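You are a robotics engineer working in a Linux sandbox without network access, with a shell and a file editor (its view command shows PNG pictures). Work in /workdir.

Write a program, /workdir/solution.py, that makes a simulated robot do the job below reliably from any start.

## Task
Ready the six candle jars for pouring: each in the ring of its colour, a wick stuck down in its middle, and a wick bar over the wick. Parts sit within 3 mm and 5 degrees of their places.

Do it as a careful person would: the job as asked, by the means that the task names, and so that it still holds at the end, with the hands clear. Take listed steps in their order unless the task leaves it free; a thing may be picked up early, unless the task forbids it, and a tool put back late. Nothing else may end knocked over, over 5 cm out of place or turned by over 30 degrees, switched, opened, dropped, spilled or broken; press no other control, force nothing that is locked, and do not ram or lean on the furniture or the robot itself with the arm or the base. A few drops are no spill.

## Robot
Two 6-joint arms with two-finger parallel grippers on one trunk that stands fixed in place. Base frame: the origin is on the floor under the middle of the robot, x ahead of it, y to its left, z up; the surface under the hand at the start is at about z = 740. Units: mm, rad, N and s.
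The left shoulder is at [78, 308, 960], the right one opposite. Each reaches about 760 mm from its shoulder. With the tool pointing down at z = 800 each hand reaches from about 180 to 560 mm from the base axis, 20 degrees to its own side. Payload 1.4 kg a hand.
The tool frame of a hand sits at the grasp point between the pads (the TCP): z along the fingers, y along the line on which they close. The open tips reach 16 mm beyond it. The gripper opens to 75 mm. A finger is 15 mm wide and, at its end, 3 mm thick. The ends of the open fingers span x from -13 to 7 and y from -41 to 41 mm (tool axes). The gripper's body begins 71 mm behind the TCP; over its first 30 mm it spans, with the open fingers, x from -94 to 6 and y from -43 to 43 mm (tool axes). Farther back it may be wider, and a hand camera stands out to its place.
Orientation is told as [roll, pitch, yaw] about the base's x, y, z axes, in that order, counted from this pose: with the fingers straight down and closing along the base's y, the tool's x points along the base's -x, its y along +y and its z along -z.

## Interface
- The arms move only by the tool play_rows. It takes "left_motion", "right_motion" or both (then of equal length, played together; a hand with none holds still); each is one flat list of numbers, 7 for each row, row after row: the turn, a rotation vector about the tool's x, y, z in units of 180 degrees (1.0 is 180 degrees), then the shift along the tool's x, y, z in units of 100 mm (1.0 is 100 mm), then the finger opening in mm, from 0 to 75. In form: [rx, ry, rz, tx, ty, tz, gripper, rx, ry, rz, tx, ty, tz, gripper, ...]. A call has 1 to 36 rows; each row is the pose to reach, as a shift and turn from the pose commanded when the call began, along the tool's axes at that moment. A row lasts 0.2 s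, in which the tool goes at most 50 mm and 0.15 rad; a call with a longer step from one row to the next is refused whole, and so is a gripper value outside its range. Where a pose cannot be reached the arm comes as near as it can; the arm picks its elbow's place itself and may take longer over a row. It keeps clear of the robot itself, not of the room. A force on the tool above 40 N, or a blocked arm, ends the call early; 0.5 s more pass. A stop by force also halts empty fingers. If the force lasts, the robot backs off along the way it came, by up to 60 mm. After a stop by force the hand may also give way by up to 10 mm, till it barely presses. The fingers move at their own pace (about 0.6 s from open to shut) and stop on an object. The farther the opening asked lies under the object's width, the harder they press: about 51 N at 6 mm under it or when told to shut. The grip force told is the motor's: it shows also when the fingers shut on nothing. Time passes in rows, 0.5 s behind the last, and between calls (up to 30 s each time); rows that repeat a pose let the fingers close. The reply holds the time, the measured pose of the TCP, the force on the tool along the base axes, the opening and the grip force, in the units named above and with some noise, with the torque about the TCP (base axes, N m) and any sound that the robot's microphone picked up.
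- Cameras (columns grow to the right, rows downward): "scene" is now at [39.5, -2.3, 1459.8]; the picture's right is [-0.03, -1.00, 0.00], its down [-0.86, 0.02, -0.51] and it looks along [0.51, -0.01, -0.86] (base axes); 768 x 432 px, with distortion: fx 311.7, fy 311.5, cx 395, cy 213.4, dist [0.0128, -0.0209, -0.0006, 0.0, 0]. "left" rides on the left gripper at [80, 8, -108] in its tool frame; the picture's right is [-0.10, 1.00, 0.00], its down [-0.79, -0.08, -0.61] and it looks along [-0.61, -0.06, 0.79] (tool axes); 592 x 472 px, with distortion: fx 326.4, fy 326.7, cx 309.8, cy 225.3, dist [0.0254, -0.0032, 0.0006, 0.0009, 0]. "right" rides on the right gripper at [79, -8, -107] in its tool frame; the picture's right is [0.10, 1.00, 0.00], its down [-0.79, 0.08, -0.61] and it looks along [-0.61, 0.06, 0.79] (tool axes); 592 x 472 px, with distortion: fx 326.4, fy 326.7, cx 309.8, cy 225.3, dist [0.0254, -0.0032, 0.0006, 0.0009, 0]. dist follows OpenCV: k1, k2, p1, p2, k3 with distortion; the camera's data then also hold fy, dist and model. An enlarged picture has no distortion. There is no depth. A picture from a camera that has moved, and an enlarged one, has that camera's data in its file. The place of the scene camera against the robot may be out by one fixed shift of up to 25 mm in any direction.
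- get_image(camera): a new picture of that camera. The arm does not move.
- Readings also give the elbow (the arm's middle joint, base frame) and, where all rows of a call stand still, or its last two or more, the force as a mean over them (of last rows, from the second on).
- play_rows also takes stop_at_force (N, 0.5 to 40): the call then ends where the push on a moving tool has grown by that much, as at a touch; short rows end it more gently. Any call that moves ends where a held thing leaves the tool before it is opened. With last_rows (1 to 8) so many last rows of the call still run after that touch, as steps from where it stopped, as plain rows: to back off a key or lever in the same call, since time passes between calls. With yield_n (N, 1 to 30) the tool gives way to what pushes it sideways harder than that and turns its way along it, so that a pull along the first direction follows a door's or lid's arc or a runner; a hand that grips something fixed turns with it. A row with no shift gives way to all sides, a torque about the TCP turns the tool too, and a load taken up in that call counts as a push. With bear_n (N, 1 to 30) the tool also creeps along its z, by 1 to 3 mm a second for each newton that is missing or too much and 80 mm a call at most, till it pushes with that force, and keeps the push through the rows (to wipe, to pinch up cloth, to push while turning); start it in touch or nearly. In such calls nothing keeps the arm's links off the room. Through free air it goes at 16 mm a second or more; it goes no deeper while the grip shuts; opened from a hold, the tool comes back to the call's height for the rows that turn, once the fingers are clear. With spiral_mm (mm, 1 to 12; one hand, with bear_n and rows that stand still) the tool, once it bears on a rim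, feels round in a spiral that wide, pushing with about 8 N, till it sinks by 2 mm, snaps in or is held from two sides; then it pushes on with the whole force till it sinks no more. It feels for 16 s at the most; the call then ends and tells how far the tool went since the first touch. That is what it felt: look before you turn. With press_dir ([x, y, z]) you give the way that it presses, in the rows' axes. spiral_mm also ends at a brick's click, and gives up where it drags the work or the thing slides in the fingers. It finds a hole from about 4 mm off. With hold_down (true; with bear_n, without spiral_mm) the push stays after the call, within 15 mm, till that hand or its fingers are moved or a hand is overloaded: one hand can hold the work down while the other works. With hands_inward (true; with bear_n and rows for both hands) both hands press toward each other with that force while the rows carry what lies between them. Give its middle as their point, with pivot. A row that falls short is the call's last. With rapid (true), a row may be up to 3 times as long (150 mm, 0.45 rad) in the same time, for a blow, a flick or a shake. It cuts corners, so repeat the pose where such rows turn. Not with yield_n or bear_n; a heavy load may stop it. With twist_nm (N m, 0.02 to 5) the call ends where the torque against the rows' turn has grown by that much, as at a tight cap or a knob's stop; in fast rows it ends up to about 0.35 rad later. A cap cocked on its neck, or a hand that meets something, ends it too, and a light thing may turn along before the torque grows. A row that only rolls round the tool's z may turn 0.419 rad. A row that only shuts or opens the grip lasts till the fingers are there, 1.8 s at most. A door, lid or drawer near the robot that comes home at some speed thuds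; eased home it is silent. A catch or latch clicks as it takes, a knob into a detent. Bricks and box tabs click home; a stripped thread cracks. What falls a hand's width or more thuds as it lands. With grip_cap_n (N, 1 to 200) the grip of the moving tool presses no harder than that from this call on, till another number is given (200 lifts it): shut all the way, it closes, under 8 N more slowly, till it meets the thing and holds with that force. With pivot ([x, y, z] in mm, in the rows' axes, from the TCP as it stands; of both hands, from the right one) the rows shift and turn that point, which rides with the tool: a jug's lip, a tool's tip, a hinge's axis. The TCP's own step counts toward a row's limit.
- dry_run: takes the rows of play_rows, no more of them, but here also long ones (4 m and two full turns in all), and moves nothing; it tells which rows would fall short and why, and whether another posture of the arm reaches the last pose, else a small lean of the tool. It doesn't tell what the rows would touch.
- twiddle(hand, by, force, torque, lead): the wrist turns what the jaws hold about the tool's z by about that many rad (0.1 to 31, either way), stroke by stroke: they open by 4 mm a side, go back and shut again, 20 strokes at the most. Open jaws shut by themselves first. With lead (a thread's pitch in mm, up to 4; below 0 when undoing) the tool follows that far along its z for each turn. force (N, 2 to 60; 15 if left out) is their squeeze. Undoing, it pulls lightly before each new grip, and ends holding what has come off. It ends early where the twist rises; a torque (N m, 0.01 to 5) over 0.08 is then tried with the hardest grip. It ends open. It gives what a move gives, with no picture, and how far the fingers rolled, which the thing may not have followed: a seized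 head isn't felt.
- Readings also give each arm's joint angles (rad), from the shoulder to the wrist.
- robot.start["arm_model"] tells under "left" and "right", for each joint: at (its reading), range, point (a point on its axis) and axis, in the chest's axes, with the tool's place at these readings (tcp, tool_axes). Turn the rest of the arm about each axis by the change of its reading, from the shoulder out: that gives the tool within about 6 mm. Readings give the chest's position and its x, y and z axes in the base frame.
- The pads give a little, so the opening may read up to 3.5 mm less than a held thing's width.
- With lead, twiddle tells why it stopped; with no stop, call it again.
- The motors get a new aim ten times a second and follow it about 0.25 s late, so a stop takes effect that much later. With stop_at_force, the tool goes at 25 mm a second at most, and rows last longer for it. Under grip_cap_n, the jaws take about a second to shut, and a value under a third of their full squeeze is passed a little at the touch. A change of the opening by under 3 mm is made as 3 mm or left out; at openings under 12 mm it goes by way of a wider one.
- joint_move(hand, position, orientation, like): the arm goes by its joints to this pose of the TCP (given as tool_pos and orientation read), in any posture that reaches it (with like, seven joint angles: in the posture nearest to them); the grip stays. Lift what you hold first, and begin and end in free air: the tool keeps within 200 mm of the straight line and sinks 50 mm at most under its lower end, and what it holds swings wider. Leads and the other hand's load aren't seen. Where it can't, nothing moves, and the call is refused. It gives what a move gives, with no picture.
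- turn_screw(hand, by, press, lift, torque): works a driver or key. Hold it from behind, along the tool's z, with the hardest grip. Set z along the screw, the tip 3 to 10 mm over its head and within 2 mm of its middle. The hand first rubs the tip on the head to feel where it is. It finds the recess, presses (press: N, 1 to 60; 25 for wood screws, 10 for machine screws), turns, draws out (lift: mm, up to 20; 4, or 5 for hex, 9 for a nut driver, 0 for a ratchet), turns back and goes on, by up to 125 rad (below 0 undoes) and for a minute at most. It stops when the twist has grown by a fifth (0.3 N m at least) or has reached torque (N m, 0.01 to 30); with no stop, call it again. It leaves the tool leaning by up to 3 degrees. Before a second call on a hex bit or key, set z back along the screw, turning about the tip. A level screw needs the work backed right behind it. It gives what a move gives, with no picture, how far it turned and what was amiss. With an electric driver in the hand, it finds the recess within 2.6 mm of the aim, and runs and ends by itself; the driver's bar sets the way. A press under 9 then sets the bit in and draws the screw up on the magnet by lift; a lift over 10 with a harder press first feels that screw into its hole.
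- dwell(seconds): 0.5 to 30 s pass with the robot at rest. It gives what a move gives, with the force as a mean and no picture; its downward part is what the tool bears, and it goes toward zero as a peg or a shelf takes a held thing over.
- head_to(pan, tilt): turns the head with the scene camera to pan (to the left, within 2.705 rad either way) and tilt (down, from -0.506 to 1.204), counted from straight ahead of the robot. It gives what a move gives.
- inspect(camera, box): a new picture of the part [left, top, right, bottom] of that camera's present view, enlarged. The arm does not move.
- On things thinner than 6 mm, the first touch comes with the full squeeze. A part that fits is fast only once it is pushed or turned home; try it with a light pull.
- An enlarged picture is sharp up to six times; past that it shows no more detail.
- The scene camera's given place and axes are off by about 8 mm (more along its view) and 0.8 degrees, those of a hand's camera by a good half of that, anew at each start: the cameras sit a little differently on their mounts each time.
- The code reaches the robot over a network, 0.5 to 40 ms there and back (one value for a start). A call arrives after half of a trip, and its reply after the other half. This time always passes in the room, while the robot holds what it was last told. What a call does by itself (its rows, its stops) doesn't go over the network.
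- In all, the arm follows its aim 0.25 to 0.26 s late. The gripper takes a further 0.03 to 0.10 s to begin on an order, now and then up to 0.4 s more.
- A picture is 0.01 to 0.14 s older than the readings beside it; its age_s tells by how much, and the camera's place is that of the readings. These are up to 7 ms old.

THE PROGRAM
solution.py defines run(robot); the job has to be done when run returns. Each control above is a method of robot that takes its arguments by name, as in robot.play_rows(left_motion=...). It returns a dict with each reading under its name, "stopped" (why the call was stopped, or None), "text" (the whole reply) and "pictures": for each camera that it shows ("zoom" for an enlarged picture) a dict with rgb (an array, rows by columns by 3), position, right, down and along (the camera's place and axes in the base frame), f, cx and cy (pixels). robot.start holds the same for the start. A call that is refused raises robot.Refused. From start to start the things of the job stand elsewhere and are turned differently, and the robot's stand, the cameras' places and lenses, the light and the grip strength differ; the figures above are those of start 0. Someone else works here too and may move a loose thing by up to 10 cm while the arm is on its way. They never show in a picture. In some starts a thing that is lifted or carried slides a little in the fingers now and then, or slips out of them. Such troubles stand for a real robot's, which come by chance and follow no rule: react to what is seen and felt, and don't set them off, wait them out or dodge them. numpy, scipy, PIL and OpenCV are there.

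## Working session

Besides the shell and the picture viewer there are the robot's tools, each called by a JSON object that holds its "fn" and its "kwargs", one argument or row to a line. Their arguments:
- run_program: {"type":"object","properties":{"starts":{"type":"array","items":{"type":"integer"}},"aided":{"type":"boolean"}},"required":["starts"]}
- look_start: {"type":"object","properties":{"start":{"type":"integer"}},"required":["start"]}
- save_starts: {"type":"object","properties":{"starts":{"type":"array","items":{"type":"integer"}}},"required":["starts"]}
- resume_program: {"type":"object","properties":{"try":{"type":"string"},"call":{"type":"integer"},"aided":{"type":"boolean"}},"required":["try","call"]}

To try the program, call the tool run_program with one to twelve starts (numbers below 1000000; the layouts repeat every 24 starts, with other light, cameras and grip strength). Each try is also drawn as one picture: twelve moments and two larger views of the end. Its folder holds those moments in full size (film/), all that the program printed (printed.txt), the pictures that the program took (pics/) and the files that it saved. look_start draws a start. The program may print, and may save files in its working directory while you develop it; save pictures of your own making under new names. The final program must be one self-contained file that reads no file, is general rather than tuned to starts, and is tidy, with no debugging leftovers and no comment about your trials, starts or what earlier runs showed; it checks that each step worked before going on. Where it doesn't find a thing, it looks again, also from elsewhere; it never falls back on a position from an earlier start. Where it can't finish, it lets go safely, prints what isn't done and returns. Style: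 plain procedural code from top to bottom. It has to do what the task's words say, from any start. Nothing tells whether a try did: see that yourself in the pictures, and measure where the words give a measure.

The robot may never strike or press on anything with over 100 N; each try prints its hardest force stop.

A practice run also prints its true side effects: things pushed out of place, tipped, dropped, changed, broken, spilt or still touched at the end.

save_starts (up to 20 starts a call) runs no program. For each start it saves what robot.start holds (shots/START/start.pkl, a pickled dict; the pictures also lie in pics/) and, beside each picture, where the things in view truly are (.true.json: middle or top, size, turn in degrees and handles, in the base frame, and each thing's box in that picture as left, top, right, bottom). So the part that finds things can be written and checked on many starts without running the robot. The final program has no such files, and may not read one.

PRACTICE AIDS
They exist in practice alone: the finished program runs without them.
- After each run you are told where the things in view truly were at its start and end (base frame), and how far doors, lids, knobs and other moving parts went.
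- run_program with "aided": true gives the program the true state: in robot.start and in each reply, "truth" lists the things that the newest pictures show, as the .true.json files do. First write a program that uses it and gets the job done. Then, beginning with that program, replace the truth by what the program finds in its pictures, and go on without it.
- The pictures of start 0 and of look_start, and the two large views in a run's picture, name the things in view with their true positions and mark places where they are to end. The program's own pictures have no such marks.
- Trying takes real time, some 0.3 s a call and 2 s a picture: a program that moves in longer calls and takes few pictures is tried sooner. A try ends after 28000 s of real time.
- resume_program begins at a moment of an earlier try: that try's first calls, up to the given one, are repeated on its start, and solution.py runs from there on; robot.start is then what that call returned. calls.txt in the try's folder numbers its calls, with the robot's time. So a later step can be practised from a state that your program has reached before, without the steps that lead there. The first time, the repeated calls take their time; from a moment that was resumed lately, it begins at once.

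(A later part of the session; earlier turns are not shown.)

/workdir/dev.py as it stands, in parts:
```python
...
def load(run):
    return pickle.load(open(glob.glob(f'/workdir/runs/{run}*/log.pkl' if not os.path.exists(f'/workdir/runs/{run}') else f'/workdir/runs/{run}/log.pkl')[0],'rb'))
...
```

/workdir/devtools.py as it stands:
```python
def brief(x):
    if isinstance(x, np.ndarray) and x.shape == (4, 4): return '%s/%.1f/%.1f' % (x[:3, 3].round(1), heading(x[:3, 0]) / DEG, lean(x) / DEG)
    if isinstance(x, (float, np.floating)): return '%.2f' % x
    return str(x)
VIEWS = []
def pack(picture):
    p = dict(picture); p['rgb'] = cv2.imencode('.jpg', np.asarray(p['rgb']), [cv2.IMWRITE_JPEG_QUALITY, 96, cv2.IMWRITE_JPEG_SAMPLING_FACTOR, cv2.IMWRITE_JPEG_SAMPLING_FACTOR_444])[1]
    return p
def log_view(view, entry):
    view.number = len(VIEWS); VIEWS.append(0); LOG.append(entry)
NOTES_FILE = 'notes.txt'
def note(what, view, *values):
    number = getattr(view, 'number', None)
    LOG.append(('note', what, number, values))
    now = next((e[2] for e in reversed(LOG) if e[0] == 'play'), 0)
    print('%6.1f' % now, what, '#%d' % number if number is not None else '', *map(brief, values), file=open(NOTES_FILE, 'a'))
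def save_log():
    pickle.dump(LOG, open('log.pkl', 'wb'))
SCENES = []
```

{"fn": "run_program", "kwargs": {
  "starts": [0,1,2,3,4,5,7,8,10,19],
  "aided": true
}}

```text
start 0: the program ran to its end; ended at 411 s after 405 calls; force stops 0; side effects: none; picture: runs/051_start0/film.png
truly, at the start (base frame, mm): candle jar middle [517.0, 211.0, 770.0], turned -45.0 degrees; tabbed wick middle [377.0, -306.0, 789.0], turned -108.0 degrees; wick bar middle [559.0, -293.0, 747.0], turned 13.0 degrees; candle jar middle [303.0, -108.0, 770.0], turned 122.0 degrees; tabbed wick middle [359.0, -363.0, 789.0], turned -108.0 degrees; wick bar middle [562.0, -372.0, 747.0], turned 5.0 degrees; candle jar middle [685.0, 166.0, 770.0], turned -120.0 degrees; tabbed wick middle [340.0, -420.0, 789.0], turned -108.0 degrees; wick bar middle [663.0, -318.0, 747.0], turned -85.0 degrees; candle jar middle [578.0, 342.0, 770.0], turned -28.0 degrees; tabbed wick middle [434.0, -324.0, 789.0], turned -108.0 degrees; wick bar middle [560.0, -430.0, 747.0], turned 10.0 degrees; candle jar middle [350.0, 404.0, 770.0], turned -88.0 degrees; tabbed wick middle [416.0, -381.0, 789.0], turned -108.0 degrees; wick bar middle [656.0, -503.0, 747.0], turned -13.0 degrees; candle jar middle [402.0, 80.0, 770.0], turned 150.0 degrees
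truly, at the end (base frame, mm): candle jar middle [517.0, 211.0, 770.0], turned -45.0 degrees; tabbed wick middle [377.0, -306.0, 789.0], turned -108.0 degrees; wick bar middle [559.0, -293.0, 747.0], turned 13.0 degrees; candle jar middle [565.0, -202.0, 782.0], turned 93.0 degrees; tabbed wick middle [359.0, -363.0, 789.0], turned -108.0 degrees; wick bar middle [562.0, -372.0, 747.0], turned 5.0 degrees; candle jar middle [685.0, 166.0, 770.0], turned -120.0 degrees; tabbed wick middle [340.0, -420.0, 789.0], turned -108.0 degrees; wick bar middle [663.0, -318.0, 747.0], turned -85.0 degrees; candle jar middle [578.0, 342.0, 770.0], turned -28.0 degrees; tabbed wick middle [434.0, -324.0, 789.0], turned -108.0 degrees; wick bar middle [560.0, -430.0, 747.0], turned 10.0 degrees; candle jar middle [350.0, 404.0, 770.0], turned -88.0 degrees; tabbed wick middle [416.0, -381.0, 789.0], turned -108.0 degrees; wick bar middle [656.0, -503.0, 747.0], turned -13.0 degrees; candle jar middle [402.0, 80.0, 770.0], turned 150.0 degrees
2  8- 11- 5- 11- 8++w-

start 1: the program ran to its end; ended at 379 s after 367 calls; force stops 0; side effects: none; picture: runs/051_start1/film.png
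truly, at the start (base frame, mm): candle jar middle [377.0, 417.0, 770.0], turned 139.0 degrees; tabbed wick middle [415.0, -225.0, 789.0], turned -104.0 degrees; wick bar middle [698.0, -96.0, 747.0], turned 92.0 degrees; candle jar middle [529.0, 289.0, 770.0], turned -10.0 degrees; tabbed wick middle [400.0, -284.0, 789.0], turned -104.0 degrees; wick bar middle [657.0, -237.0, 747.0], turned 137.0 degrees; candle jar middle [614.0, 201.0, 770.0], turned -56.0 degrees; tabbed wick middle [386.0, -342.0, 789.0], turned -104.0 degrees; wick bar middle [589.0, -311.0, 747.0], turned -9.0 degrees; candle jar middle [500.0, 462.0, 770.0], turned 94.0 degrees; tabbed wick middle [473.0, -240.0, 789.0], turned -104.0 degrees; wick bar middle [707.0, -319.0, 747.0], turned -27.0 degrees; candle jar middle [623.0, 329.0, 770.0], turned 147.0 degrees; tabbed wick middle [458.0, -298.0, 789.0], turned -104.0 degrees; wick bar middle [571.0, -372.0, 747.0], turned 30.0 degrees; candle jar middle [312.0, 291.0, 770.0], turned -55.0 degrees
truly, at the end (base frame, mm): tabbed wick middle [568.0, 81.0, 802.0], turned -71.0 degrees; wick bar middle [698.0, -96.0, 747.0], turned 92.0 degrees; candle jar middle [529.0, 289.0, 770.0], turned -10.0 degrees; tabbed wick middle [400.0, -284.0, 789.0], turned -104.0 degrees; wick bar middle [657.0, -237.0, 747.0], turned 137.0 degrees; candle jar middle [565.0, 82.0, 782.0], turned -71.0 degrees; tabbed wick middle [386.0, -342.0, 789.0], turned -104.0 degrees; wick bar middle [589.0, -311.0, 747.0], turned -9.0 degrees; tabbed wick middle [473.0, -240.0, 789.0], turned -104.0 degrees; wick bar middle [707.0, -319.0, 747.0], turned -27.0 degrees; candle jar middle [623.0, 329.0, 770.0], turned 147.0 degrees; tabbed wick middle [458.0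, -298.0, 789.0], turned -104.0 degrees; wick bar middle [571.0, -372.0, 747.0], turned 30.0 degrees; candle jar middle [312.0, 291.0, 770.0], turned -55.0 degrees; tabbed wick middle [444.0, -356.0, 789.0], turned -104.0 degrees; wick bar middle [600.0, -486.0, 747.0], turned 149.0 degrees
0  8- 5- 8! 11- 11-

start 2: the program ran to its end; ended at 420 s after 418 calls; force stops 0; side effects: none; picture: runs/051_start2/film.png
truly, at the start (base frame, mm): candle jar middle [728.0, 355.0, 770.0], turned 6.0 degrees; tabbed wick middle [324.0, -126.0, 789.0], turned -67.0 degrees; wick bar middle [539.0, -123.0, 747.0], turned 4.0 degrees; candle jar middle [338.0, 301.0, 770.0], turned 117.0 degrees; tabbed wick middle [348.0, -181.0, 789.0], turned -67.0 degrees; wick bar middle [616.0, -125.0, 747.0], turned -101.0 degrees; candle jar middle [328.0, 182.0, 770.0], turned -166.0 degrees; tabbed wick middle [372.0, -236.0, 789.0], turned -67.0 degrees; wick bar middle [553.0, -237.0, 747.0], turned 18.0 degrees; candle jar middle [628.0, 404.0, 770.0], turned -118.0 degrees; tabbed wick middle [379.0, -102.0, 789.0], turned -67.0 degrees; wick bar middle [703.0, -222.0, 747.0], turned -156.0 degrees; candle jar middle [526.0, 295.0, 770.0], turned -35.0 degrees; tabbed wick middle [403.0, -157.0, 789.0], turned -67.0 degrees; wick bar middle [517.0, -340.0, 747.0], turned -156.0 degrees; candle jar middle [501.0, 490.0, 770.0], turned 169.0 degrees
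truly, at the end (base frame, mm): candle jar middle [728.0, 355.0, 770.0], turned 6.0 degrees; tabbed wick middle [474.0, 88.0, 802.0], turned -31.0 degrees; wick bar middle [539.0, -123.0, 747.0], turned 4.0 degrees; candle jar middle [474.0, 89.0, 782.0], turned 140.0 degrees; tabbed wick middle [348.0, -181.0, 789.0], turned -67.0 degrees; wick bar middle [616.0, -125.0, 747.0], turned -101.0 degrees; candle jar middle [328.0, 182.0, 770.0], turned -166.0 degrees; tabbed wick middle [372.0, -236.0, 789.0], turned -67.0 degrees; wick bar middle [553.0, -237.0, 747.0], turned 18.0 degrees; tabbed wick middle [379.0, -103.0, 789.0], turned -67.0 degrees; wick bar middle [703.0, -222.0, 747.0], turned -156.0 degrees; candle jar middle [526.0, 295.0, 770.0], turned -35.0 degrees; tabbed wick middle [403.0, -158.0, 789.0], turned -67.0 degrees; wick bar middle [517.0, -340.0, 747.0], turned -156.0 degrees; tabbed wick middle [427.0, -213.0, 789.0], turned -67.0 degrees; wick bar middle [610.0, -379.0, 747.0], turned 29.0 degrees
4  5- 8- 11- 11+- 8-

start 3: the program ran to its end; ended at 355 s after 351 calls; force stops 0; side effects: none; picture: runs/051_start3/film.png
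truly, at the start (base frame, mm): candle jar middle [319.0, 328.0, 770.0], turned -21.0 degrees; tabbed wick middle [345.0, -209.0, 789.0], turned -109.0 degrees; wick bar middle [600.0, -210.0, 747.0], turned -5.0 degrees; candle jar middle [355.0, 40.0, 770.0], turned -156.0 degrees; tabbed wick middle [326.0, -266.0, 789.0], turned -109.0 degrees; wick bar middle [568.0, -252.0, 747.0], turned -1.0 degrees; candle jar middle [493.0, 372.0, 770.0], turned -174.0 degrees; tabbed wick middle [306.0, -323.0, 789.0], turned -109.0 degrees; wick bar middle [521.0, -307.0, 747.0], turned 15.0 degrees; candle jar middle [505.0, 233.0, 770.0], turned -49.0 degrees; tabbed wick middle [402.0, -229.0, 789.0], turned -109.0 degrees; wick bar middle [504.0, -383.0, 747.0], turned -24.0 degrees; candle jar middle [728.0, 324.0, 770.0], turned -63.0 degrees; tabbed wick middle [383.0, -286.0, 789.0], turned -109.0 degrees; wick bar middle [674.0, -332.0, 747.0], turned -17.0 degrees; candle jar middle [635.0, 302.0, 770.0], turned 92.0 degrees
truly, at the end (base frame, mm): candle jar middle [319.0, 328.0, 770.0], turned -21.0 degrees; tabbed wick middle [566.0, 80.0, 802.0], turned -71.0 degrees; wick bar middle [600.0, -210.0, 747.0], turned -5.0 degrees; candle jar middle [355.0, 40.0, 770.0], turned -156.0 degrees; tabbed wick middle [325.0, -267.0, 789.0], turned -109.0 degrees; wick bar middle [568.0, -252.0, 747.0], turned -1.0 degrees; tabbed wick middle [306.0, -323.0, 789.0], turned -109.0 degrees; wick bar middle [521.0, -307.0, 747.0], turned 15.0 degrees; candle jar middle [565.0, 82.0, 782.0], turned -64.0 degrees; tabbed wick middle [401.0, -229.0, 789.0], turned -109.0 degrees; wick bar middle [504.0, -383.0, 747.0], turned -24.0 degrees; candle jar middle [728.0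, 324.0, 770.0], turned -63.0 degrees; tabbed wick middle [382.0, -286.0, 789.0], turned -109.0 degrees; wick bar middle [674.0, -332.0, 747.0], turned -17.0 degrees; candle jar middle [635.0, 302.0, 770.0], turned 92.0 degrees; tabbed wick middle [363.0, -343.0, 789.0], turned -109.0 degrees
0  11- 11- 5- 8- 8-

start 4: the program ran to its end; ended at 406 s after 368 calls; force stops 1, the hardest at 40 N; side effects: none; picture: runs/051_start4/film.png
truly, at the start (base frame, mm): tabbed wick middle [362.0, -225.0, 789.0], turned -89.0 degrees; wick bar middle [711.0, -236.0, 747.0], turned -124.0 degrees; candle jar middle [486.0, 209.0, 770.0], turned 137.0 degrees; tabbed wick middle [363.0, -285.0, 789.0], turned -89.0 degrees; wick bar middle [563.0, -295.0, 747.0], turned 13.0 degrees; candle jar middle [499.0, 343.0, 770.0], turned -127.0 degrees; tabbed wick middle [364.0, -345.0, 789.0], turned -89.0 degrees; wick bar middle [525.0, -372.0, 747.0], turned -3.0 degrees; candle jar middle [672.0, 211.0, 770.0], turned -167.0 degrees; tabbed wick middle [422.0, -224.0, 789.0], turned -89.0 degrees; wick bar middle [640.0, -387.0, 747.0], turned 13.0 degrees; candle jar middle [625.0, 381.0, 770.0], turned -15.0 degrees; tabbed wick middle [423.0, -284.0, 789.0], turned -89.0 degrees; wick bar middle [552.0, -474.0, 747.0], turned -26.0 degrees; candle jar middle [399.0, 116.0, 770.0], turned 30.0 degrees; tabbed wick middle [424.0, -344.0, 789.0], turned -89.0 degrees
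truly, at the end (base frame, mm): tabbed wick middle [619.0, 34.0, 803.0], turned -57.0 degrees; wick bar middle [711.0, -236.0, 747.0], turned -124.0 degrees; candle jar middle [486.0, 209.0, 770.0], turned 137.0 degrees; tabbed wick middle [363.0, -285.0, 789.0], turned -89.0 degrees; wick bar middle [563.0, -295.0, 747.0], turned 13.0 degrees; candle jar middle [616.0, 32.0, 783.0], turned -169.0 degrees; tabbed wick middle [364.0, -345.0, 789.0], turned -89.0 degrees; wick bar middle [525.0, -372.0, 747.0], turned -3.0 degrees; candle jar middle [672.0, 211.0, 770.0], turned -167.0 degrees; tabbed wick middle [422.0, -224.0, 789.0], turned -89.0 degrees; wick bar middle [640.0, -387.0, 747.0], turned 13.0 degrees; tabbed wick middle [423.0, -284.0, 789.0], turned -89.0 degrees; wick bar middle [552.0, -474.0, 747.0], turned -26.0 degrees; candle jar middle [399.0, 116.0, 770.0], turned 30.0 degrees; tabbed wick middle [424.0, -344.0, 789.0], turned -89.0 degrees; wick bar middle [724.0, -489.0, 747.0], turned 11.0 degrees
Setback: the jar is not where it was.
Setback: stopped in row 6 (left hand): the held thing left the tool; the commanded pose is now the measured one.
0  5-! 8- 11- 8-

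start 5: the program ran to its end; ended at 360 s after 353 calls; force stops 0; side effects: none; picture: runs/051_start5/film.png
truly, at the start (base frame, mm): candle jar middle [417.0, 259.0, 770.0], turned 14.0 degrees; tabbed wick middle [311.0, -139.0, 789.0], turned -80.0 degrees; wick bar middle [568.0, -164.0, 747.0], turned 9.0 degrees; candle jar middle [344.0, 58.0, 770.0], turned 66.0 degrees; tabbed wick middle [322.0, -198.0, 789.0], turned -80.0 degrees; wick bar middle [518.0, -234.0, 747.0], turned -1.0 degrees; candle jar middle [536.0, 276.0, 770.0], turned -102.0 degrees; tabbed wick middle [333.0, -257.0, 789.0], turned -80.0 degrees; wick bar middle [667.0, -207.0, 747.0], turned 77.0 degrees; candle jar middle [627.0, 261.0, 770.0], turned -118.0 degrees; tabbed wick middle [370.0, -128.0, 789.0], turned -80.0 degrees; wick bar middle [701.0, -300.0, 747.0], turned -17.0 degrees; candle jar middle [585.0, 403.0, 770.0], turned -76.0 degrees; tabbed wick middle [381.0, -187.0, 789.0], turned -80.0 degrees; wick bar middle [491.0, -386.0, 747.0], turned -9.0 degrees; candle jar middle [320.0, 288.0, 770.0], turned 149.0 degrees
truly, at the end (base frame, mm): candle jar middle [417.0, 259.0, 770.0], turned 14.0 degrees; tabbed wick middle [311.0, -139.0, 789.0], turned -80.0 degrees; wick bar middle [568.0, -164.0, 747.0], turned 9.0 degrees; candle jar middle [344.0, 58.0, 770.0], turned 66.0 degrees; tabbed wick middle [567.0, 40.0, 802.0], turned -48.0 degrees; wick bar middle [518.0, -234.0, 747.0], turned -1.0 degrees; candle jar middle [536.0, 276.0, 770.0], turned -102.0 degrees; tabbed wick middle [333.0, -257.0, 789.0], turned -80.0 degrees; wick bar middle [667.0, -207.0, 747.0], turned 77.0 degrees; candle jar middle [627.0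, 261.0, 770.0], turned -118.0 degrees; tabbed wick middle [370.0, -128.0, 789.0], turned -80.0 degrees; wick bar middle [701.0, -300.0, 747.0], turned -17.0 degrees; candle jar middle [567.0, 40.0, 782.0], turned -113.0 degrees; tabbed wick middle [381.0, -187.0, 789.0], turned -80.0 degrees; wick bar middle [491.0, -386.0, 747.0], turned -9.0 degrees; candle jar middle [320.0, 288.0, 770.0], turned 149.0 degrees
1  5- 11- 11- 8- 8-

start 7: the program ran to its end; ended at 352 s after 355 calls; force stops 0; side effects: none; picture: runs/051_start7/film.png
truly, at the start (base frame, mm): candle jar middle [484.0, 341.0, 770.0], turned -21.0 degrees; tabbed wick middle [317.0, -314.0, 789.0], turned -62.0 degrees; wick bar middle [655.0, -245.0, 747.0], turned 67.0 degrees; candle jar middle [343.0, -86.0, 770.0], turned 168.0 degrees; tabbed wick middle [346.0, -367.0, 789.0], turned -62.0 degrees; wick bar middle [623.0, -328.0, 747.0], turned 3.0 degrees; candle jar middle [331.0, 228.0, 770.0], turned 113.0 degrees; tabbed wick middle [374.0, -420.0, 789.0], turned -62.0 degrees; wick bar middle [621.0, -405.0, 747.0], turned -14.0 degrees; candle jar middle [574.0, 190.0, 770.0], turned -110.0 degrees; tabbed wick middle [370.0, -285.0, 789.0], turned -62.0 degrees; wick bar middle [715.0, -415.0, 747.0], turned 22.0 degrees; candle jar middle [444.0, 196.0, 770.0], turned 40.0 degrees; tabbed wick middle [399.0, -338.0, 789.0], turned -62.0 degrees; wick bar middle [548.0, -536.0, 747.0], turned -85.0 degrees; candle jar middle [717.0, 336.0, 770.0], turned -58.0 degrees
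truly, at the end (base frame, mm): candle jar middle [484.0, 341.0, 770.0], turned -21.0 degrees; tabbed wick middle [317.0, -314.0, 789.0], turned -62.0 degrees; wick bar middle [655.0, -245.0, 747.0], turned 67.0 degrees; candle jar middle [566.0, -201.0, 782.0], turned 143.0 degrees; tabbed wick middle [346.0, -366.0, 789.0], turned -62.0 degrees; wick bar middle [623.0, -328.0, 747.0], turned 3.0 degrees; candle jar middle [331.0, 228.0, 770.0], turned 113.0 degrees; tabbed wick middle [566.0, -201.0, 802.0], turned -30.0 degrees; wick bar middle [621.0, -405.0, 747.0], turned -14.0 degrees; candle jar middle [574.0, 190.0, 770.0], turned -110.0 degrees; tabbed wick middle [370.0, -285.0, 789.0], turned -62.0 degrees; wick bar middle [715.0, -415.0, 747.0], turned 22.0 degrees; candle jar middle [444.0, 196.0, 770.0], turned 40.0 degrees; tabbed wick middle [399.0, -338.0, 789.0], turned -62.0 degrees; wick bar middle [548.0, -536.0, 747.0], turned -85.0 degrees; candle jar middle [717.0, 336.0, 770.0], turned -58.0 degrees
2  11- 8- 11+- 8- 5-

start 8: the program ran to its end; ended at 356 s after 360 calls; force stops 0; side effects: none; picture: runs/051_start8/film.png
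truly, at the start (base frame, mm): candle jar middle [350.0, 164.0, 770.0], turned 35.0 degrees; tabbed wick middle [366.0, -114.0, 789.0], turned -91.0 degrees; wick bar middle [626.0, -79.0, 747.0], turned 3.0 degrees; candle jar middle [731.0, 427.0, 770.0], turned 100.0 degrees; tabbed wick middle [364.0, -174.0, 789.0], turned -91.0 degrees; wick bar middle [539.0, -140.0, 747.0], turned -170.0 degrees; candle jar middle [448.0, 484.0, 770.0], turned -110.0 degrees; tabbed wick middle [363.0, -234.0, 789.0], turned -91.0 degrees; wick bar middle [515.0, -251.0, 747.0], turned -22.0 degrees; candle jar middle [675.0, 289.0, 770.0], turned 66.0 degrees; tabbed wick middle [426.0, -115.0, 789.0], turned -91.0 degrees; wick bar middle [652.0, -249.0, 747.0], turned -9.0 degrees; candle jar middle [315.0, 335.0, 770.0], turned -158.0 degrees; tabbed wick middle [424.0, -175.0, 789.0], turned -91.0 degrees; wick bar middle [548.0, -318.0, 747.0], turned 157.0 degrees; candle jar middle [615.0, 397.0, 770.0], turned 128.0 degrees
truly, at the end (base frame, mm): candle jar middle [350.0, 164.0, 770.0], turned 35.0 degrees; tabbed wick middle [474.0, 90.0, 802.0], turned -67.0 degrees; wick bar middle [626.0, -79.0, 747.0], turned 3.0 degrees; tabbed wick middle [364.0, -174.0, 789.0], turned -92.0 degrees; wick bar middle [539.0, -140.0, 747.0], turned -170.0 degrees; tabbed wick middle [363.0, -234.0, 789.0], turned -92.0 degrees; wick bar middle [515.0, -251.0, 747.0], turned -22.0 degrees; candle jar middle [675.0, 289.0, 770.0], turned 66.0 degrees; tabbed wick middle [426.0, -115.0, 789.0], turned -92.0 degrees; wick bar middle [652.0, -249.0, 747.0], turned -9.0 degrees; candle jar middle [315.0, 335.0, 770.0], turned -158.0 degrees; tabbed wick middle [424.0,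 -175.0, 789.0], turned -92.0 degrees; wick bar middle [548.0, -318.0, 747.0], turned 157.0 degrees; candle jar middle [474.0, 90.0, 782.0], turned 95.0 degrees; tabbed wick middle [423.0, -235.0, 789.0], turned -92.0 degrees; wick bar middle [746.0, -289.0, 747.0], turned -139.0 degrees
4  8+- 11- 8- 5- 11-

start 10: the program ran to its end; ended at 346 s after 354 calls; force stops 0; side effects: none; picture: runs/051_start10/film.png
truly, at the start (base frame, mm): candle jar middle [528.0, 159.0, 770.0], turned 23.0 degrees; tabbed wick middle [325.0, -295.0, 789.0], turned -73.0 degrees; wick bar middle [639.0, -246.0, 747.0], turned -16.0 degrees; candle jar middle [365.0, 152.0, 770.0], turned -115.0 degrees; tabbed wick middle [343.0, -352.0, 789.0], turned -73.0 degrees; wick bar middle [554.0, -318.0, 747.0], turned 24.0 degrees; candle jar middle [457.0, 342.0, 770.0], turned 58.0 degrees; tabbed wick middle [361.0, -410.0, 789.0], turned -73.0 degrees; wick bar middle [755.0, -323.0, 747.0], turned 3.0 degrees; candle jar middle [698.0, 232.0, 770.0], turned -37.0 degrees; tabbed wick middle [383.0, -277.0, 789.0], turned -73.0 degrees; wick bar middle [556.0, -377.0, 747.0], turned 168.0 degrees; candle jar middle [265.0, 284.0, 770.0], turned -94.0 degrees; tabbed wick middle [400.0, -335.0, 789.0], turned -73.0 degrees; wick bar middle [459.0, -496.0, 747.0], turned 30.0 degrees; candle jar middle [351.0, 27.0, 770.0], turned -114.0 degrees
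truly, at the end (base frame, mm): candle jar middle [528.0, 159.0, 770.0], turned 23.0 degrees; tabbed wick middle [325.0, -295.0, 789.0], turned -73.0 degrees; wick bar middle [639.0, -246.0, 747.0], turned -16.0 degrees; candle jar middle [365.0, 152.0, 770.0], turned -115.0 degrees; tabbed wick middle [343.0, -352.0, 789.0], turned -73.0 degrees; wick bar middle [554.0, -318.0, 747.0], turned 24.0 degrees; candle jar middle [457.0, 342.0, 770.0], turned 58.0 degrees; tabbed wick middle [361.0, -410.0, 789.0], turned -73.0 degrees; wick bar middle [755.0, -323.0, 747.0], turned 3.0 degrees; candle jar middle [698.0, 232.0, 770.0], turned -37.0 degrees; tabbed wick middle [473.0, -60.0, 802.0], turned -45.0 degrees; wick bar middle [556.0, -377.0, 747.0], turned 168.0 degrees; candle jar middle [265.0, 284.0, 770.0], turned -94.0 degrees; tabbed wick middle [400.0, -335.0, 789.0], turned -73.0 degrees; wick bar middle [459.0, -496.0, 747.0], turned 30.0 degrees; candle jar middle [474.0, -59.0, 782.0], turned -179.0 degrees
4  8- 11- 11+- 8- 5-

start 19: the program ran to its end; ended at 392 s after 390 calls; force stops 0; side effects: none; picture: runs/051_start19/film.png
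truly, at the start (base frame, mm): candle jar middle [522.0, 254.0, 770.0], turned 78.0 degrees; tabbed wick middle [301.0, -172.0, 789.0], turned -78.0 degrees; wick bar middle [502.0, -258.0, 747.0], turned -26.0 degrees; candle jar middle [623.0, 194.0, 770.0], turned 77.0 degrees; tabbed wick middle [313.0, -231.0, 789.0], turned -78.0 degrees; wick bar middle [595.0, -253.0, 747.0], turned 0.0 degrees; candle jar middle [248.0, 243.0, 770.0], turned 77.0 degrees; tabbed wick middle [325.0, -290.0, 789.0], turned -78.0 degrees; wick bar middle [773.0, -227.0, 747.0], turned -173.0 degrees; candle jar middle [712.0, 392.0, 770.0], turned 129.0 degrees; tabbed wick middle [360.0, -160.0, 789.0], turned -78.0 degrees; wick bar middle [706.0, -271.0, 747.0], turned -5.0 degrees; candle jar middle [394.0, 401.0, 770.0], turned 43.0 degrees; tabbed wick middle [372.0, -219.0, 789.0], turned -78.0 degrees; wick bar middle [588.0, -398.0, 747.0], turned 14.0 degrees; candle jar middle [327.0, 66.0, 770.0], turned 120.0 degrees
truly, at the end (base frame, mm): candle jar middle [522.0, 254.0, 770.0], turned 78.0 degrees; tabbed wick middle [567.0, 80.0, 802.0], turned -40.0 degrees; wick bar middle [502.0, -258.0, 747.0], turned -26.0 degrees; candle jar middle [623.0, 194.0, 770.0], turned 77.0 degrees; tabbed wick middle [313.0, -231.0, 789.0], turned -78.0 degrees; wick bar middle [595.0, -253.0, 747.0], turned 0.0 degrees; candle jar middle [565.0, 82.0, 782.0], turned 158.0 degrees; tabbed wick middle [325.0, -290.0, 789.0], turned -78.0 degrees; wick bar middle [773.0, -227.0, 747.0], turned -173.0 degrees; tabbed wick middle [359.0, -160.0, 789.0], turned -78.0 degrees; wick bar middle [706.0, -271.0, 747.0], turned -5.0 degrees; tabbed wick middle [372.0, -219.0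, 789.0], turned -78.0 degrees; wick bar middle [588.0, -398.0, 747.0], turned 14.0 degrees; candle jar middle [327.0, 66.0, 770.0], turned 120.0 degrees; tabbed wick middle [384.0, -278.0, 789.0], turned -78.0 degrees; wick bar middle [645.0, -481.0, 747.0], turned -2.0 degrees
0  8- 11- 8- 5- 11-
```

```bash
cd /workdir && cat > t76.py <<'E'
from dev import *
np.set_printoptions(precision=1,suppress=True,linewidth=220,sign=' ',floatmode='fixed')
for f in sorted(glob.glob('runs/%s_start*/log.pkl'%sys.argv[1])):
    L=pickle.load(open(f,'rb'))
    for e in L:
        if e[0]!='note': continue
        v=e[3]
        if e[1]=='STANCE': print(f,'ring %d tilt %.0f bend %.0f'%v)
        if e[1]=='PRESS2': print(' F%2d/%4.1f d'%v[:2],v[2][:2],end='')
        if e[1]=='PULL2': print('\t' if not v[1] else '\t\t\tw','-+'[int(v[0])],v[2][:2],'%.2f %.2f'%v[3:5],'n%d'%len(v[5]),'mv',v[6],'off',v[7],'roll %.2f'%v[8],'jar',v[10][2:4],'wick',v[9][4:8].round(),v[10][4:8].round())
        if e[1]=='SETBACK': print('  !',v[0])
E
python3 t76.py 051 | sed 's/\.0 / /g; s/\.0\]/]/g'
```

```text
runs/051_start0/log.pkl ring 2 tilt 25 bend 58
 F 8/ 9.4 d [-0.4  0.2]	 - pu 0.91 0.27 n6 mv [ 1.8  0.1  5.2] off [ 1.1 -0.3  1.5] roll -0.21 jar [ nan  nan] wick [ nan  nan  nan  nan] [ nan  nan  nan  nan]
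 F11/11.3 d [-0.8  0.2]	 - ra 0.92 0.21 n2 mv [ 1.2 -0  4] off [ 1.2 -0.3  2.5] roll 0.04 jar [ nan  nan] wick [ nan  nan  nan  nan] [ nan  nan  nan  nan]
 F 5/ 4.8 d [-0.5  0.2]	 - pu 0.94 0.43 n2 mv [ 1.9 -0.3  1.3] off [ 2 -0.2  6.4] roll -0.06 jar [ nan  nan] wick [ nan  nan  nan  nan] [ nan  nan  nan  nan]
 F11/11.2 d [-0.2  0.1]	 - lo 0.89 0.28 n2 mv [ 1.9  0.2  3.4] off [ 1.8  0.5  4.7] roll 0.26 jar [ nan  nan] wick [ nan  nan  nan  nan] [ nan  nan  nan  nan]
 F 8/ 8.9 d [-0.3 -0.1]	 + ra 0.44 0.91 n4 mv [-0.3  0.3  3.7] off [ 2.5  0.3  4.3] roll 0.05 jar [ nan  nan] wick [ nan  nan  nan  nan] [ nan  nan  nan  nan]
	 + ra 0.39 0.89 n4 mv [ 0.3  0.4  4.3] off [ 1.4 -0  4.3] roll 0.03 jar [ nan  nan] wick [ nan  nan  nan  nan] [ nan  nan  nan  nan]
			w - ra 0.95 0.16 n2 mv [ 2.4  0.7  4.8] off [ 1.1 -0.3  4.1] roll 0.01 jar [ nan  nan] wick [ nan  nan  nan  nan] [ nan  nan  nan  nan]
runs/051_start1/log.pkl ring 0 tilt 25 bend 46
 F 8/ 8.9 d [ 0.2  0.1]	 - lo 0.85 0.19 n2 mv [ 3.6 -0.1  4.1] off [ 0.5 -0.3 -0.6] roll 0.01 jar [ 0  0] wick [ 0 -3  0  0] [ 4 -4  4  1]
 F 5/ 6.1 d [-0.8 -0.2]	 - ra 0.85 0.83 n1 mv [ 0.4 -0  1.4] off [ 0.9  0.1  1.8] roll 0.05 jar [ 0  0] wick [ 1 -2  0  0] [ 1 -2  1  0]
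 F 8/ 9.8 d [-0.1  0.3]  ! the fingers do not hold the wick
 F11/11.2 d [ 0.2  1]	 - pu 0.77 0.43 n5 mv [-1.4  0  3.1] off [-0.3  0  6.5] roll -0.02 jar [ 0  0] wick [ 0 -1  0  0] [ 0 -2  3  0]
 F11/10.5 d [-0.5  0.4]	 - ra 0.82 0.17 n2 mv [ 3 -0.7  7.6] off [ 0.4  0.3 -0.3] roll 0.13 jar [ 0  0] wick [ 2 -1  0  0] [ 5 -3  7  1]
runs/051_start10/log.pkl ring 4 tilt 25 bend 74
 F 8/ 9.3 d [-0.5 -0.2]	 - ra 0.86 0.35 n1 mv [ 1.3  0  1.9] off [ 0.9 -0.1  2.5] roll 0.17 jar [ 0  0] wick [ 1  0  0  0] [ 2  1  1  0]
 F11/11.2 d [-0.4 -0.2]	 - pu 0.84 0.31 n4 mv [ 2 -0.5  2.2] off [ 0 -0.2  0.9] roll 0.14 jar [ 0  0] wick [ 1  1  0  0] [ 4  2  2  1]
 F11/10.9 d [-0.1 -0.5]	 + ra 0.27 0.80 n4 mv [ 0.9  0.1  4.7] off [-0  1  0.9] roll 0.34 jar [ 5  0] wick [-1  0  0  0] [-2  1  0  0]
	 - ra 0.88 0.27 n4 mv [ 0.7  0.2  5.4] off [-0  0.4  1.2] roll 0.20 jar [ 0  0] wick [-1  0  0  0] [-2  2  5  1]
 F 8/10.3 d [-0.2 -0.3]	 - pu 0.88 0.24 n3 mv [ 1.4  0  3.4] off [ 0.8  0.1  2] roll 0.09 jar [ 0  0] wick [-1  0  0  0] [ 1  1  4  1]
 F 5/ 6.5 d [ 0  0.1]	 - ra 0.84 0.31 n1 mv [ 1.1 -0.2  2.2] off [ 0.4  0.1  3.7] roll 0.08 jar [ 0  0] wick [-1 -1  0  0] [ 0  0  2  0]
runs/051_start19/log.pkl ring 0 tilt 25 bend 46
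 F 8/ 8.8 d [-0.2 -0.1]	 - ra 0.89 0.32 n2 mv [ 2.4 -0.1  3.7] off [-0.7 -0.2  2.7] roll 0.04 jar [ 0  0] wick [ 1 -1  0  0] [ 3 -2  3  1]
 F11/12.1 d [ 0.5  0.2]	 - ra 0.88 0.18 n2 mv [ 2.5 -0.1  6.1] off [ 1.3 -0.2  5.1] roll 0.09 jar [ 0  0] wick [ 1 -1  0  0] [ 3 -2  6  1]
 F 8/ 9.3 d [ 0  0]	 - lo 0.87 0.23 n2 mv [ 3 -0.7  3.9] off [-0 -0.4  3.7] roll 0.05 jar [ 0  0] wick [ 1 -2  0  0] [ 4 -4  4  1]
 F 5/ 6 d [ 0.2  0.1]	 - pu 0.86 0.41 n1 mv [ 1.2 -0.8  1] off [-0.3 -0.5  0.9] roll -0.07 jar [ 0  0] wick [ 1 -1  0  0] [ 3 -2  1  0]
 F11/10 d [-0.4  0.3]	 - pu 0.85 0.79 n2 mv [-0.3  0.7  1.3] off [ 3.1 -0.9  7.4] roll -0.17 jar [ 0  0] wick [ 3 -1  0  1] [ 3 -2  2  0]
runs/051_start2/log.pkl ring 4 tilt 25 bend 75
 F 5/ 6.8 d [ 0.3 -0]	 - lo 0.89 0.35 n2 mv [ 1.6 -0  2] off [ 1.5 -0  1.7] roll -0.08 jar [ 0  0] wick [ 2 -2  0  0] [ 3 -3  2  1]
 F 8/ 9.5 d [ 0.1 -0.3]	 - pu 0.89 0.43 n2 mv [ 1.1 -0.2  2.1] off [ 2.1 -0  4] roll -0.03 jar [ 0  0] wick [ 1 -2  0  0] [ 3 -2  2  0]
 F11/11.2 d [-0.3  0.3]	 - lo 0.89 0.37 n3 mv [ 2.3  0.1  4.2] off [ 0.6  0.2  1.1] roll -0.04 jar [ 0  0] wick [ 0 -1  0  0] [ 3 -2  4  1]
 F11/12.8 d [-0.2  0]	 + ra 0.42 0.89 n2 mv [ 0.7 -0.2  2.6] off [ 1.9 -0.2  3] roll 0.13 jar [ 2  0] wick [ 1 -2  0  0] [ 1 -1  0  0]
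	 - ra 0.91 0.14 n2 mv [ 3.2 -0.8  7.5] off [ 2.5 -0  4.6] roll -0.05 jar [ 0  0] wick [ 0 -2  0  0] [ 3 -4  7  1]
 F 8/ 8.8 d [-0.3  0.4]	 - ra 0.89 0.44 n1 mv [ 0.6 -0.1  2.8] off [ 0.7 -0.5  4.8] roll 0.03 jar [ 0  0] wick [ 1 -2  0  0] [ 1 -2  3  0]
runs/051_start3/log.pkl ring 0 tilt 25 bend 42
 F11/11.2 d [-0.5 -0.3]	 - lo 0.75 0.65 n2 mv [ 0.9 -0  1.3] off [ 1.5  0  5.4] roll 0.09 jar [ 0  0] wick [ 0 -2  0  0] [ 1 -2  1  0]
 F11/12.5 d [ 0.3 -0.1]	 - pu 0.85 0.12 n5 mv [ 5.8 -0.1  3.2] off [ 2.5 -0.1  4] roll 0.03 jar [ 0  0] wick [ 1 -1  0  0] [ 7 -4  3  1]
 F 5/ 6.3 d [-0.4  0.1]	 - lo 0.83 0.16 n1 mv [ 3.1 -0.1  5.4] off [ 2.1  0.2  7.8] roll 0.08 jar [ 0  0] wick [ 0 -1  0  0] [ 3 -2  6  1]
 F 8/ 8.2 d [-0.7  0.1]	 - pu 0.72 0.11 n3 mv [ 3.9 -1  8.7] off [-0.5  0.1  6] roll -0.07 jar [ 0  0] wick [ 0 -1  0  0] [ 4 -3  9  1]
 F 8/ 7.7 d [ 0.1  0]	 - lo 0.80 0.36 n1 mv [ 1.2  0.3  1.4] off [ 0.3 -0.1  3.8] roll -0.09 jar [ 0  0] wick [ 1 -1  0  0] [ 2 -3  2  0]
  ! the jar is not where it was
  ! stopped in row 6 (left hand): the held thing left the tool; the commanded pose is now the measured one
runs/051_start4/log.pkl ring 0 tilt 40 bend 46
 F 5/ 9.3 d [ 0.1  0.5]	 - pu 0.83 0.46 n2 mv [ 2.3 -0.4  1.8] off [ 0.3  0.4  2.2] roll 0.06 jar [ 0  0] wick [ 1  0  0  0] [ 4 -1  2  1]
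  ! stopped in row 2 (left hand): the force on the tool passed its limit at 40 N (the readings are from after the stop); the commanded pose is now the measured one
 F 8/ 8.2 d [ 0.5 -0.3]	 - ra 0.80 0.79 n1 mv [ 1.1 -0.4  1.6] off [ 0.6 -0.2  7.1] roll -0.19 jar [ 0  0] wick [ 1  1  0  0] [ 2  0  1  0]
 F11/12.2 d [ 0.4 -0.1]	 - lo 0.63 0.43 n1 mv [ 1.5 -0.1  1.6] off [ 0.7  0.3  4.4] roll 0.09 jar [ 1  2] wick [ 1  2  0  1] [ 2  1  2  1]
 F 8/ 8.9 d [ 0.6  0.5]	 - lo 0.66 0.31 n1 mv [ 2.7 -0.1  3.1] off [ 1.7 -0.2  4.3] roll -0.01 jar [ 1  2] wick [ 2  6  0  1] [ 5  5  3  2]
runs/051_start5/log.pkl ring 1 tilt 33 bend 51
 F 5/ 5.7 d [-0.3  0.1]	 - lo 0.90 0.36 n2 mv [ 2.5  0.2  2.2] off [ 0.5 -0.4  3.2] roll -0.09 jar [ 0  0] wick [-1 -1  0  0] [ 1 -2  2  1]
 F11/12.2 d [-0.8  0.5]	 - ra 0.88 0.15 n2 mv [ 3.1 -0.1  7.2] off [ 0.8 -0  5.3] roll 0.18 jar [ 0  0] wick [-1  1  0  0] [ 2 -1  7  1]
 F11/12.1 d [-0.4  0.5]	 - ra 0.86 0.26 n3 mv [ 2.7 -0.5  8.5] off [ 0.1  0.1  3.3] roll -0.07 jar [ 0  0] wick [ 2  1  0  0] [ 5 -1  8  1]
 F 8/ 9 d [-0.4  0.8]	 - lo 0.87 0.27 n3 mv [ 1.9  0.2  3] off [ 1.2  0.1  6.2] roll -0.00 jar [ 0  0] wick [ 2  1  0  0] [ 3  0  3  1]
 F 8/ 8.9 d [-0.1 -0.3]	 - lo 0.88 0.14 n2 mv [ 2.4 -0.5  4.3] off [ 1.2  0.4  4.6] roll 0.11 jar [ 0  0] wick [ 0  0  0  0] [ 3 -2  4  1]
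runs/051_start7/log.pkl ring 2 tilt 25 bend 68
 F11/11.9 d [-0.9  0.4]	 - ra 0.90 0.89 n1 mv [ 0.5  0.4  1.6] off [ 1.3  0.3  1.9] roll 0.06 jar [ 0  0] wick [-1  2  0  0] [ 0  2  1  0]
 F 8/ 8.4 d [-2.1 -0.4]	 - ra 0.90 0.36 n1 mv [ 1.6  0.4  3.3] off [ 4.6 -0.2  7.2] roll 0.03 jar [ 0  0] wick [-2  1  0  0] [ 0  1  2  0]
 F11/11.2 d [-0.5  0]	 + ra 0.43 0.88 n2 mv [ 1.2  0  2.8] off [ 1.6 -0.1  5.4] roll 0.05 jar [ 2  0] wick [ 2  1  0  0] [ 2  0  0  0]
	 - ra 0.91 0.30 n1 mv [ 1.5  0.1  3.9] off [ 1.1 -0.2  2.9] roll -0.12 jar [ 0  0] wick [ 2  0  0  0] [ 3  1  3  1]
 F 8/ 8.8 d [-0.2 -0.2]	 - lo 0.91 0.39 n1 mv [ 2.3  0.1  2.2] off [ 1.9  0.1  5.8] roll 0.06 jar [ 0  0] wick [ 1  1  0  0] [ 4  2  2  1]
 F 5/ 6 d [ 0.3  0.5]	 - lo 0.89 0.25 n2 mv [ 3.2  0.2  2.9] off [ 1.1  0.2  4.1] roll -0.17 jar [ 0  0] wick [ 3  1  0  0] [ 7  2  3  1]
runs/051_start8/log.pkl ring 4 tilt 25 bend 72
 F 8/ 9.9 d [-0.3 -0.1]	 + ra 0.42 0.88 n4 mv [-0.7 -0.1  4.3] off [ 0  0.3  0.2] roll 0.09 jar [ 4  0] wick [ 1  0  0  0] [ 0  0  0  0]
	 - ra 0.90 0.41 n2 mv [ 1  0.1  3] off [-1.3  0.1 -2.1] roll 0.07 jar [ 0  0] wick [ 0  0  0  0] [ 1  0  3  0]
 F11/12.5 d [ 0.2 -0.8]	 - ra 0.89 0.42 n2 mv [ 1.1 -0  3] off [-1  0.4 -0.6] roll 0.15 jar [ 0  0] wick [ 0 -1  0  0] [ 0 -2  3  0]
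 F 8/ 9.9 d [ 0.3 -0.2]	 - ra 0.89 0.85 n1 mv [ 0.6  0  1.6] off [ 0  0.3  1.8] roll 0.03 jar [ 0  0] wick [ 0 -1  0  0] [ 0 -1  1  0]
 F 5/ 7 d [-0.2 -0.4]	 - ra 0.90 0.32 n2 mv [ 1.3 -0.3  3.8] off [ 0.4  0.2  3.3] roll 0.12 jar [ 0  0] wick [ 0 -1  0  0] [ 1 -2  4  0]
 F11/11.5 d [-0.3 -0]	 - pu 0.89 0.41 n2 mv [ 0.8 -0.1  2.2] off [-0.6 -0.3  2.2] roll -0.17 jar [ 0  0] wick [-1 -1  0  0] [ 0 -1  2  0]
```

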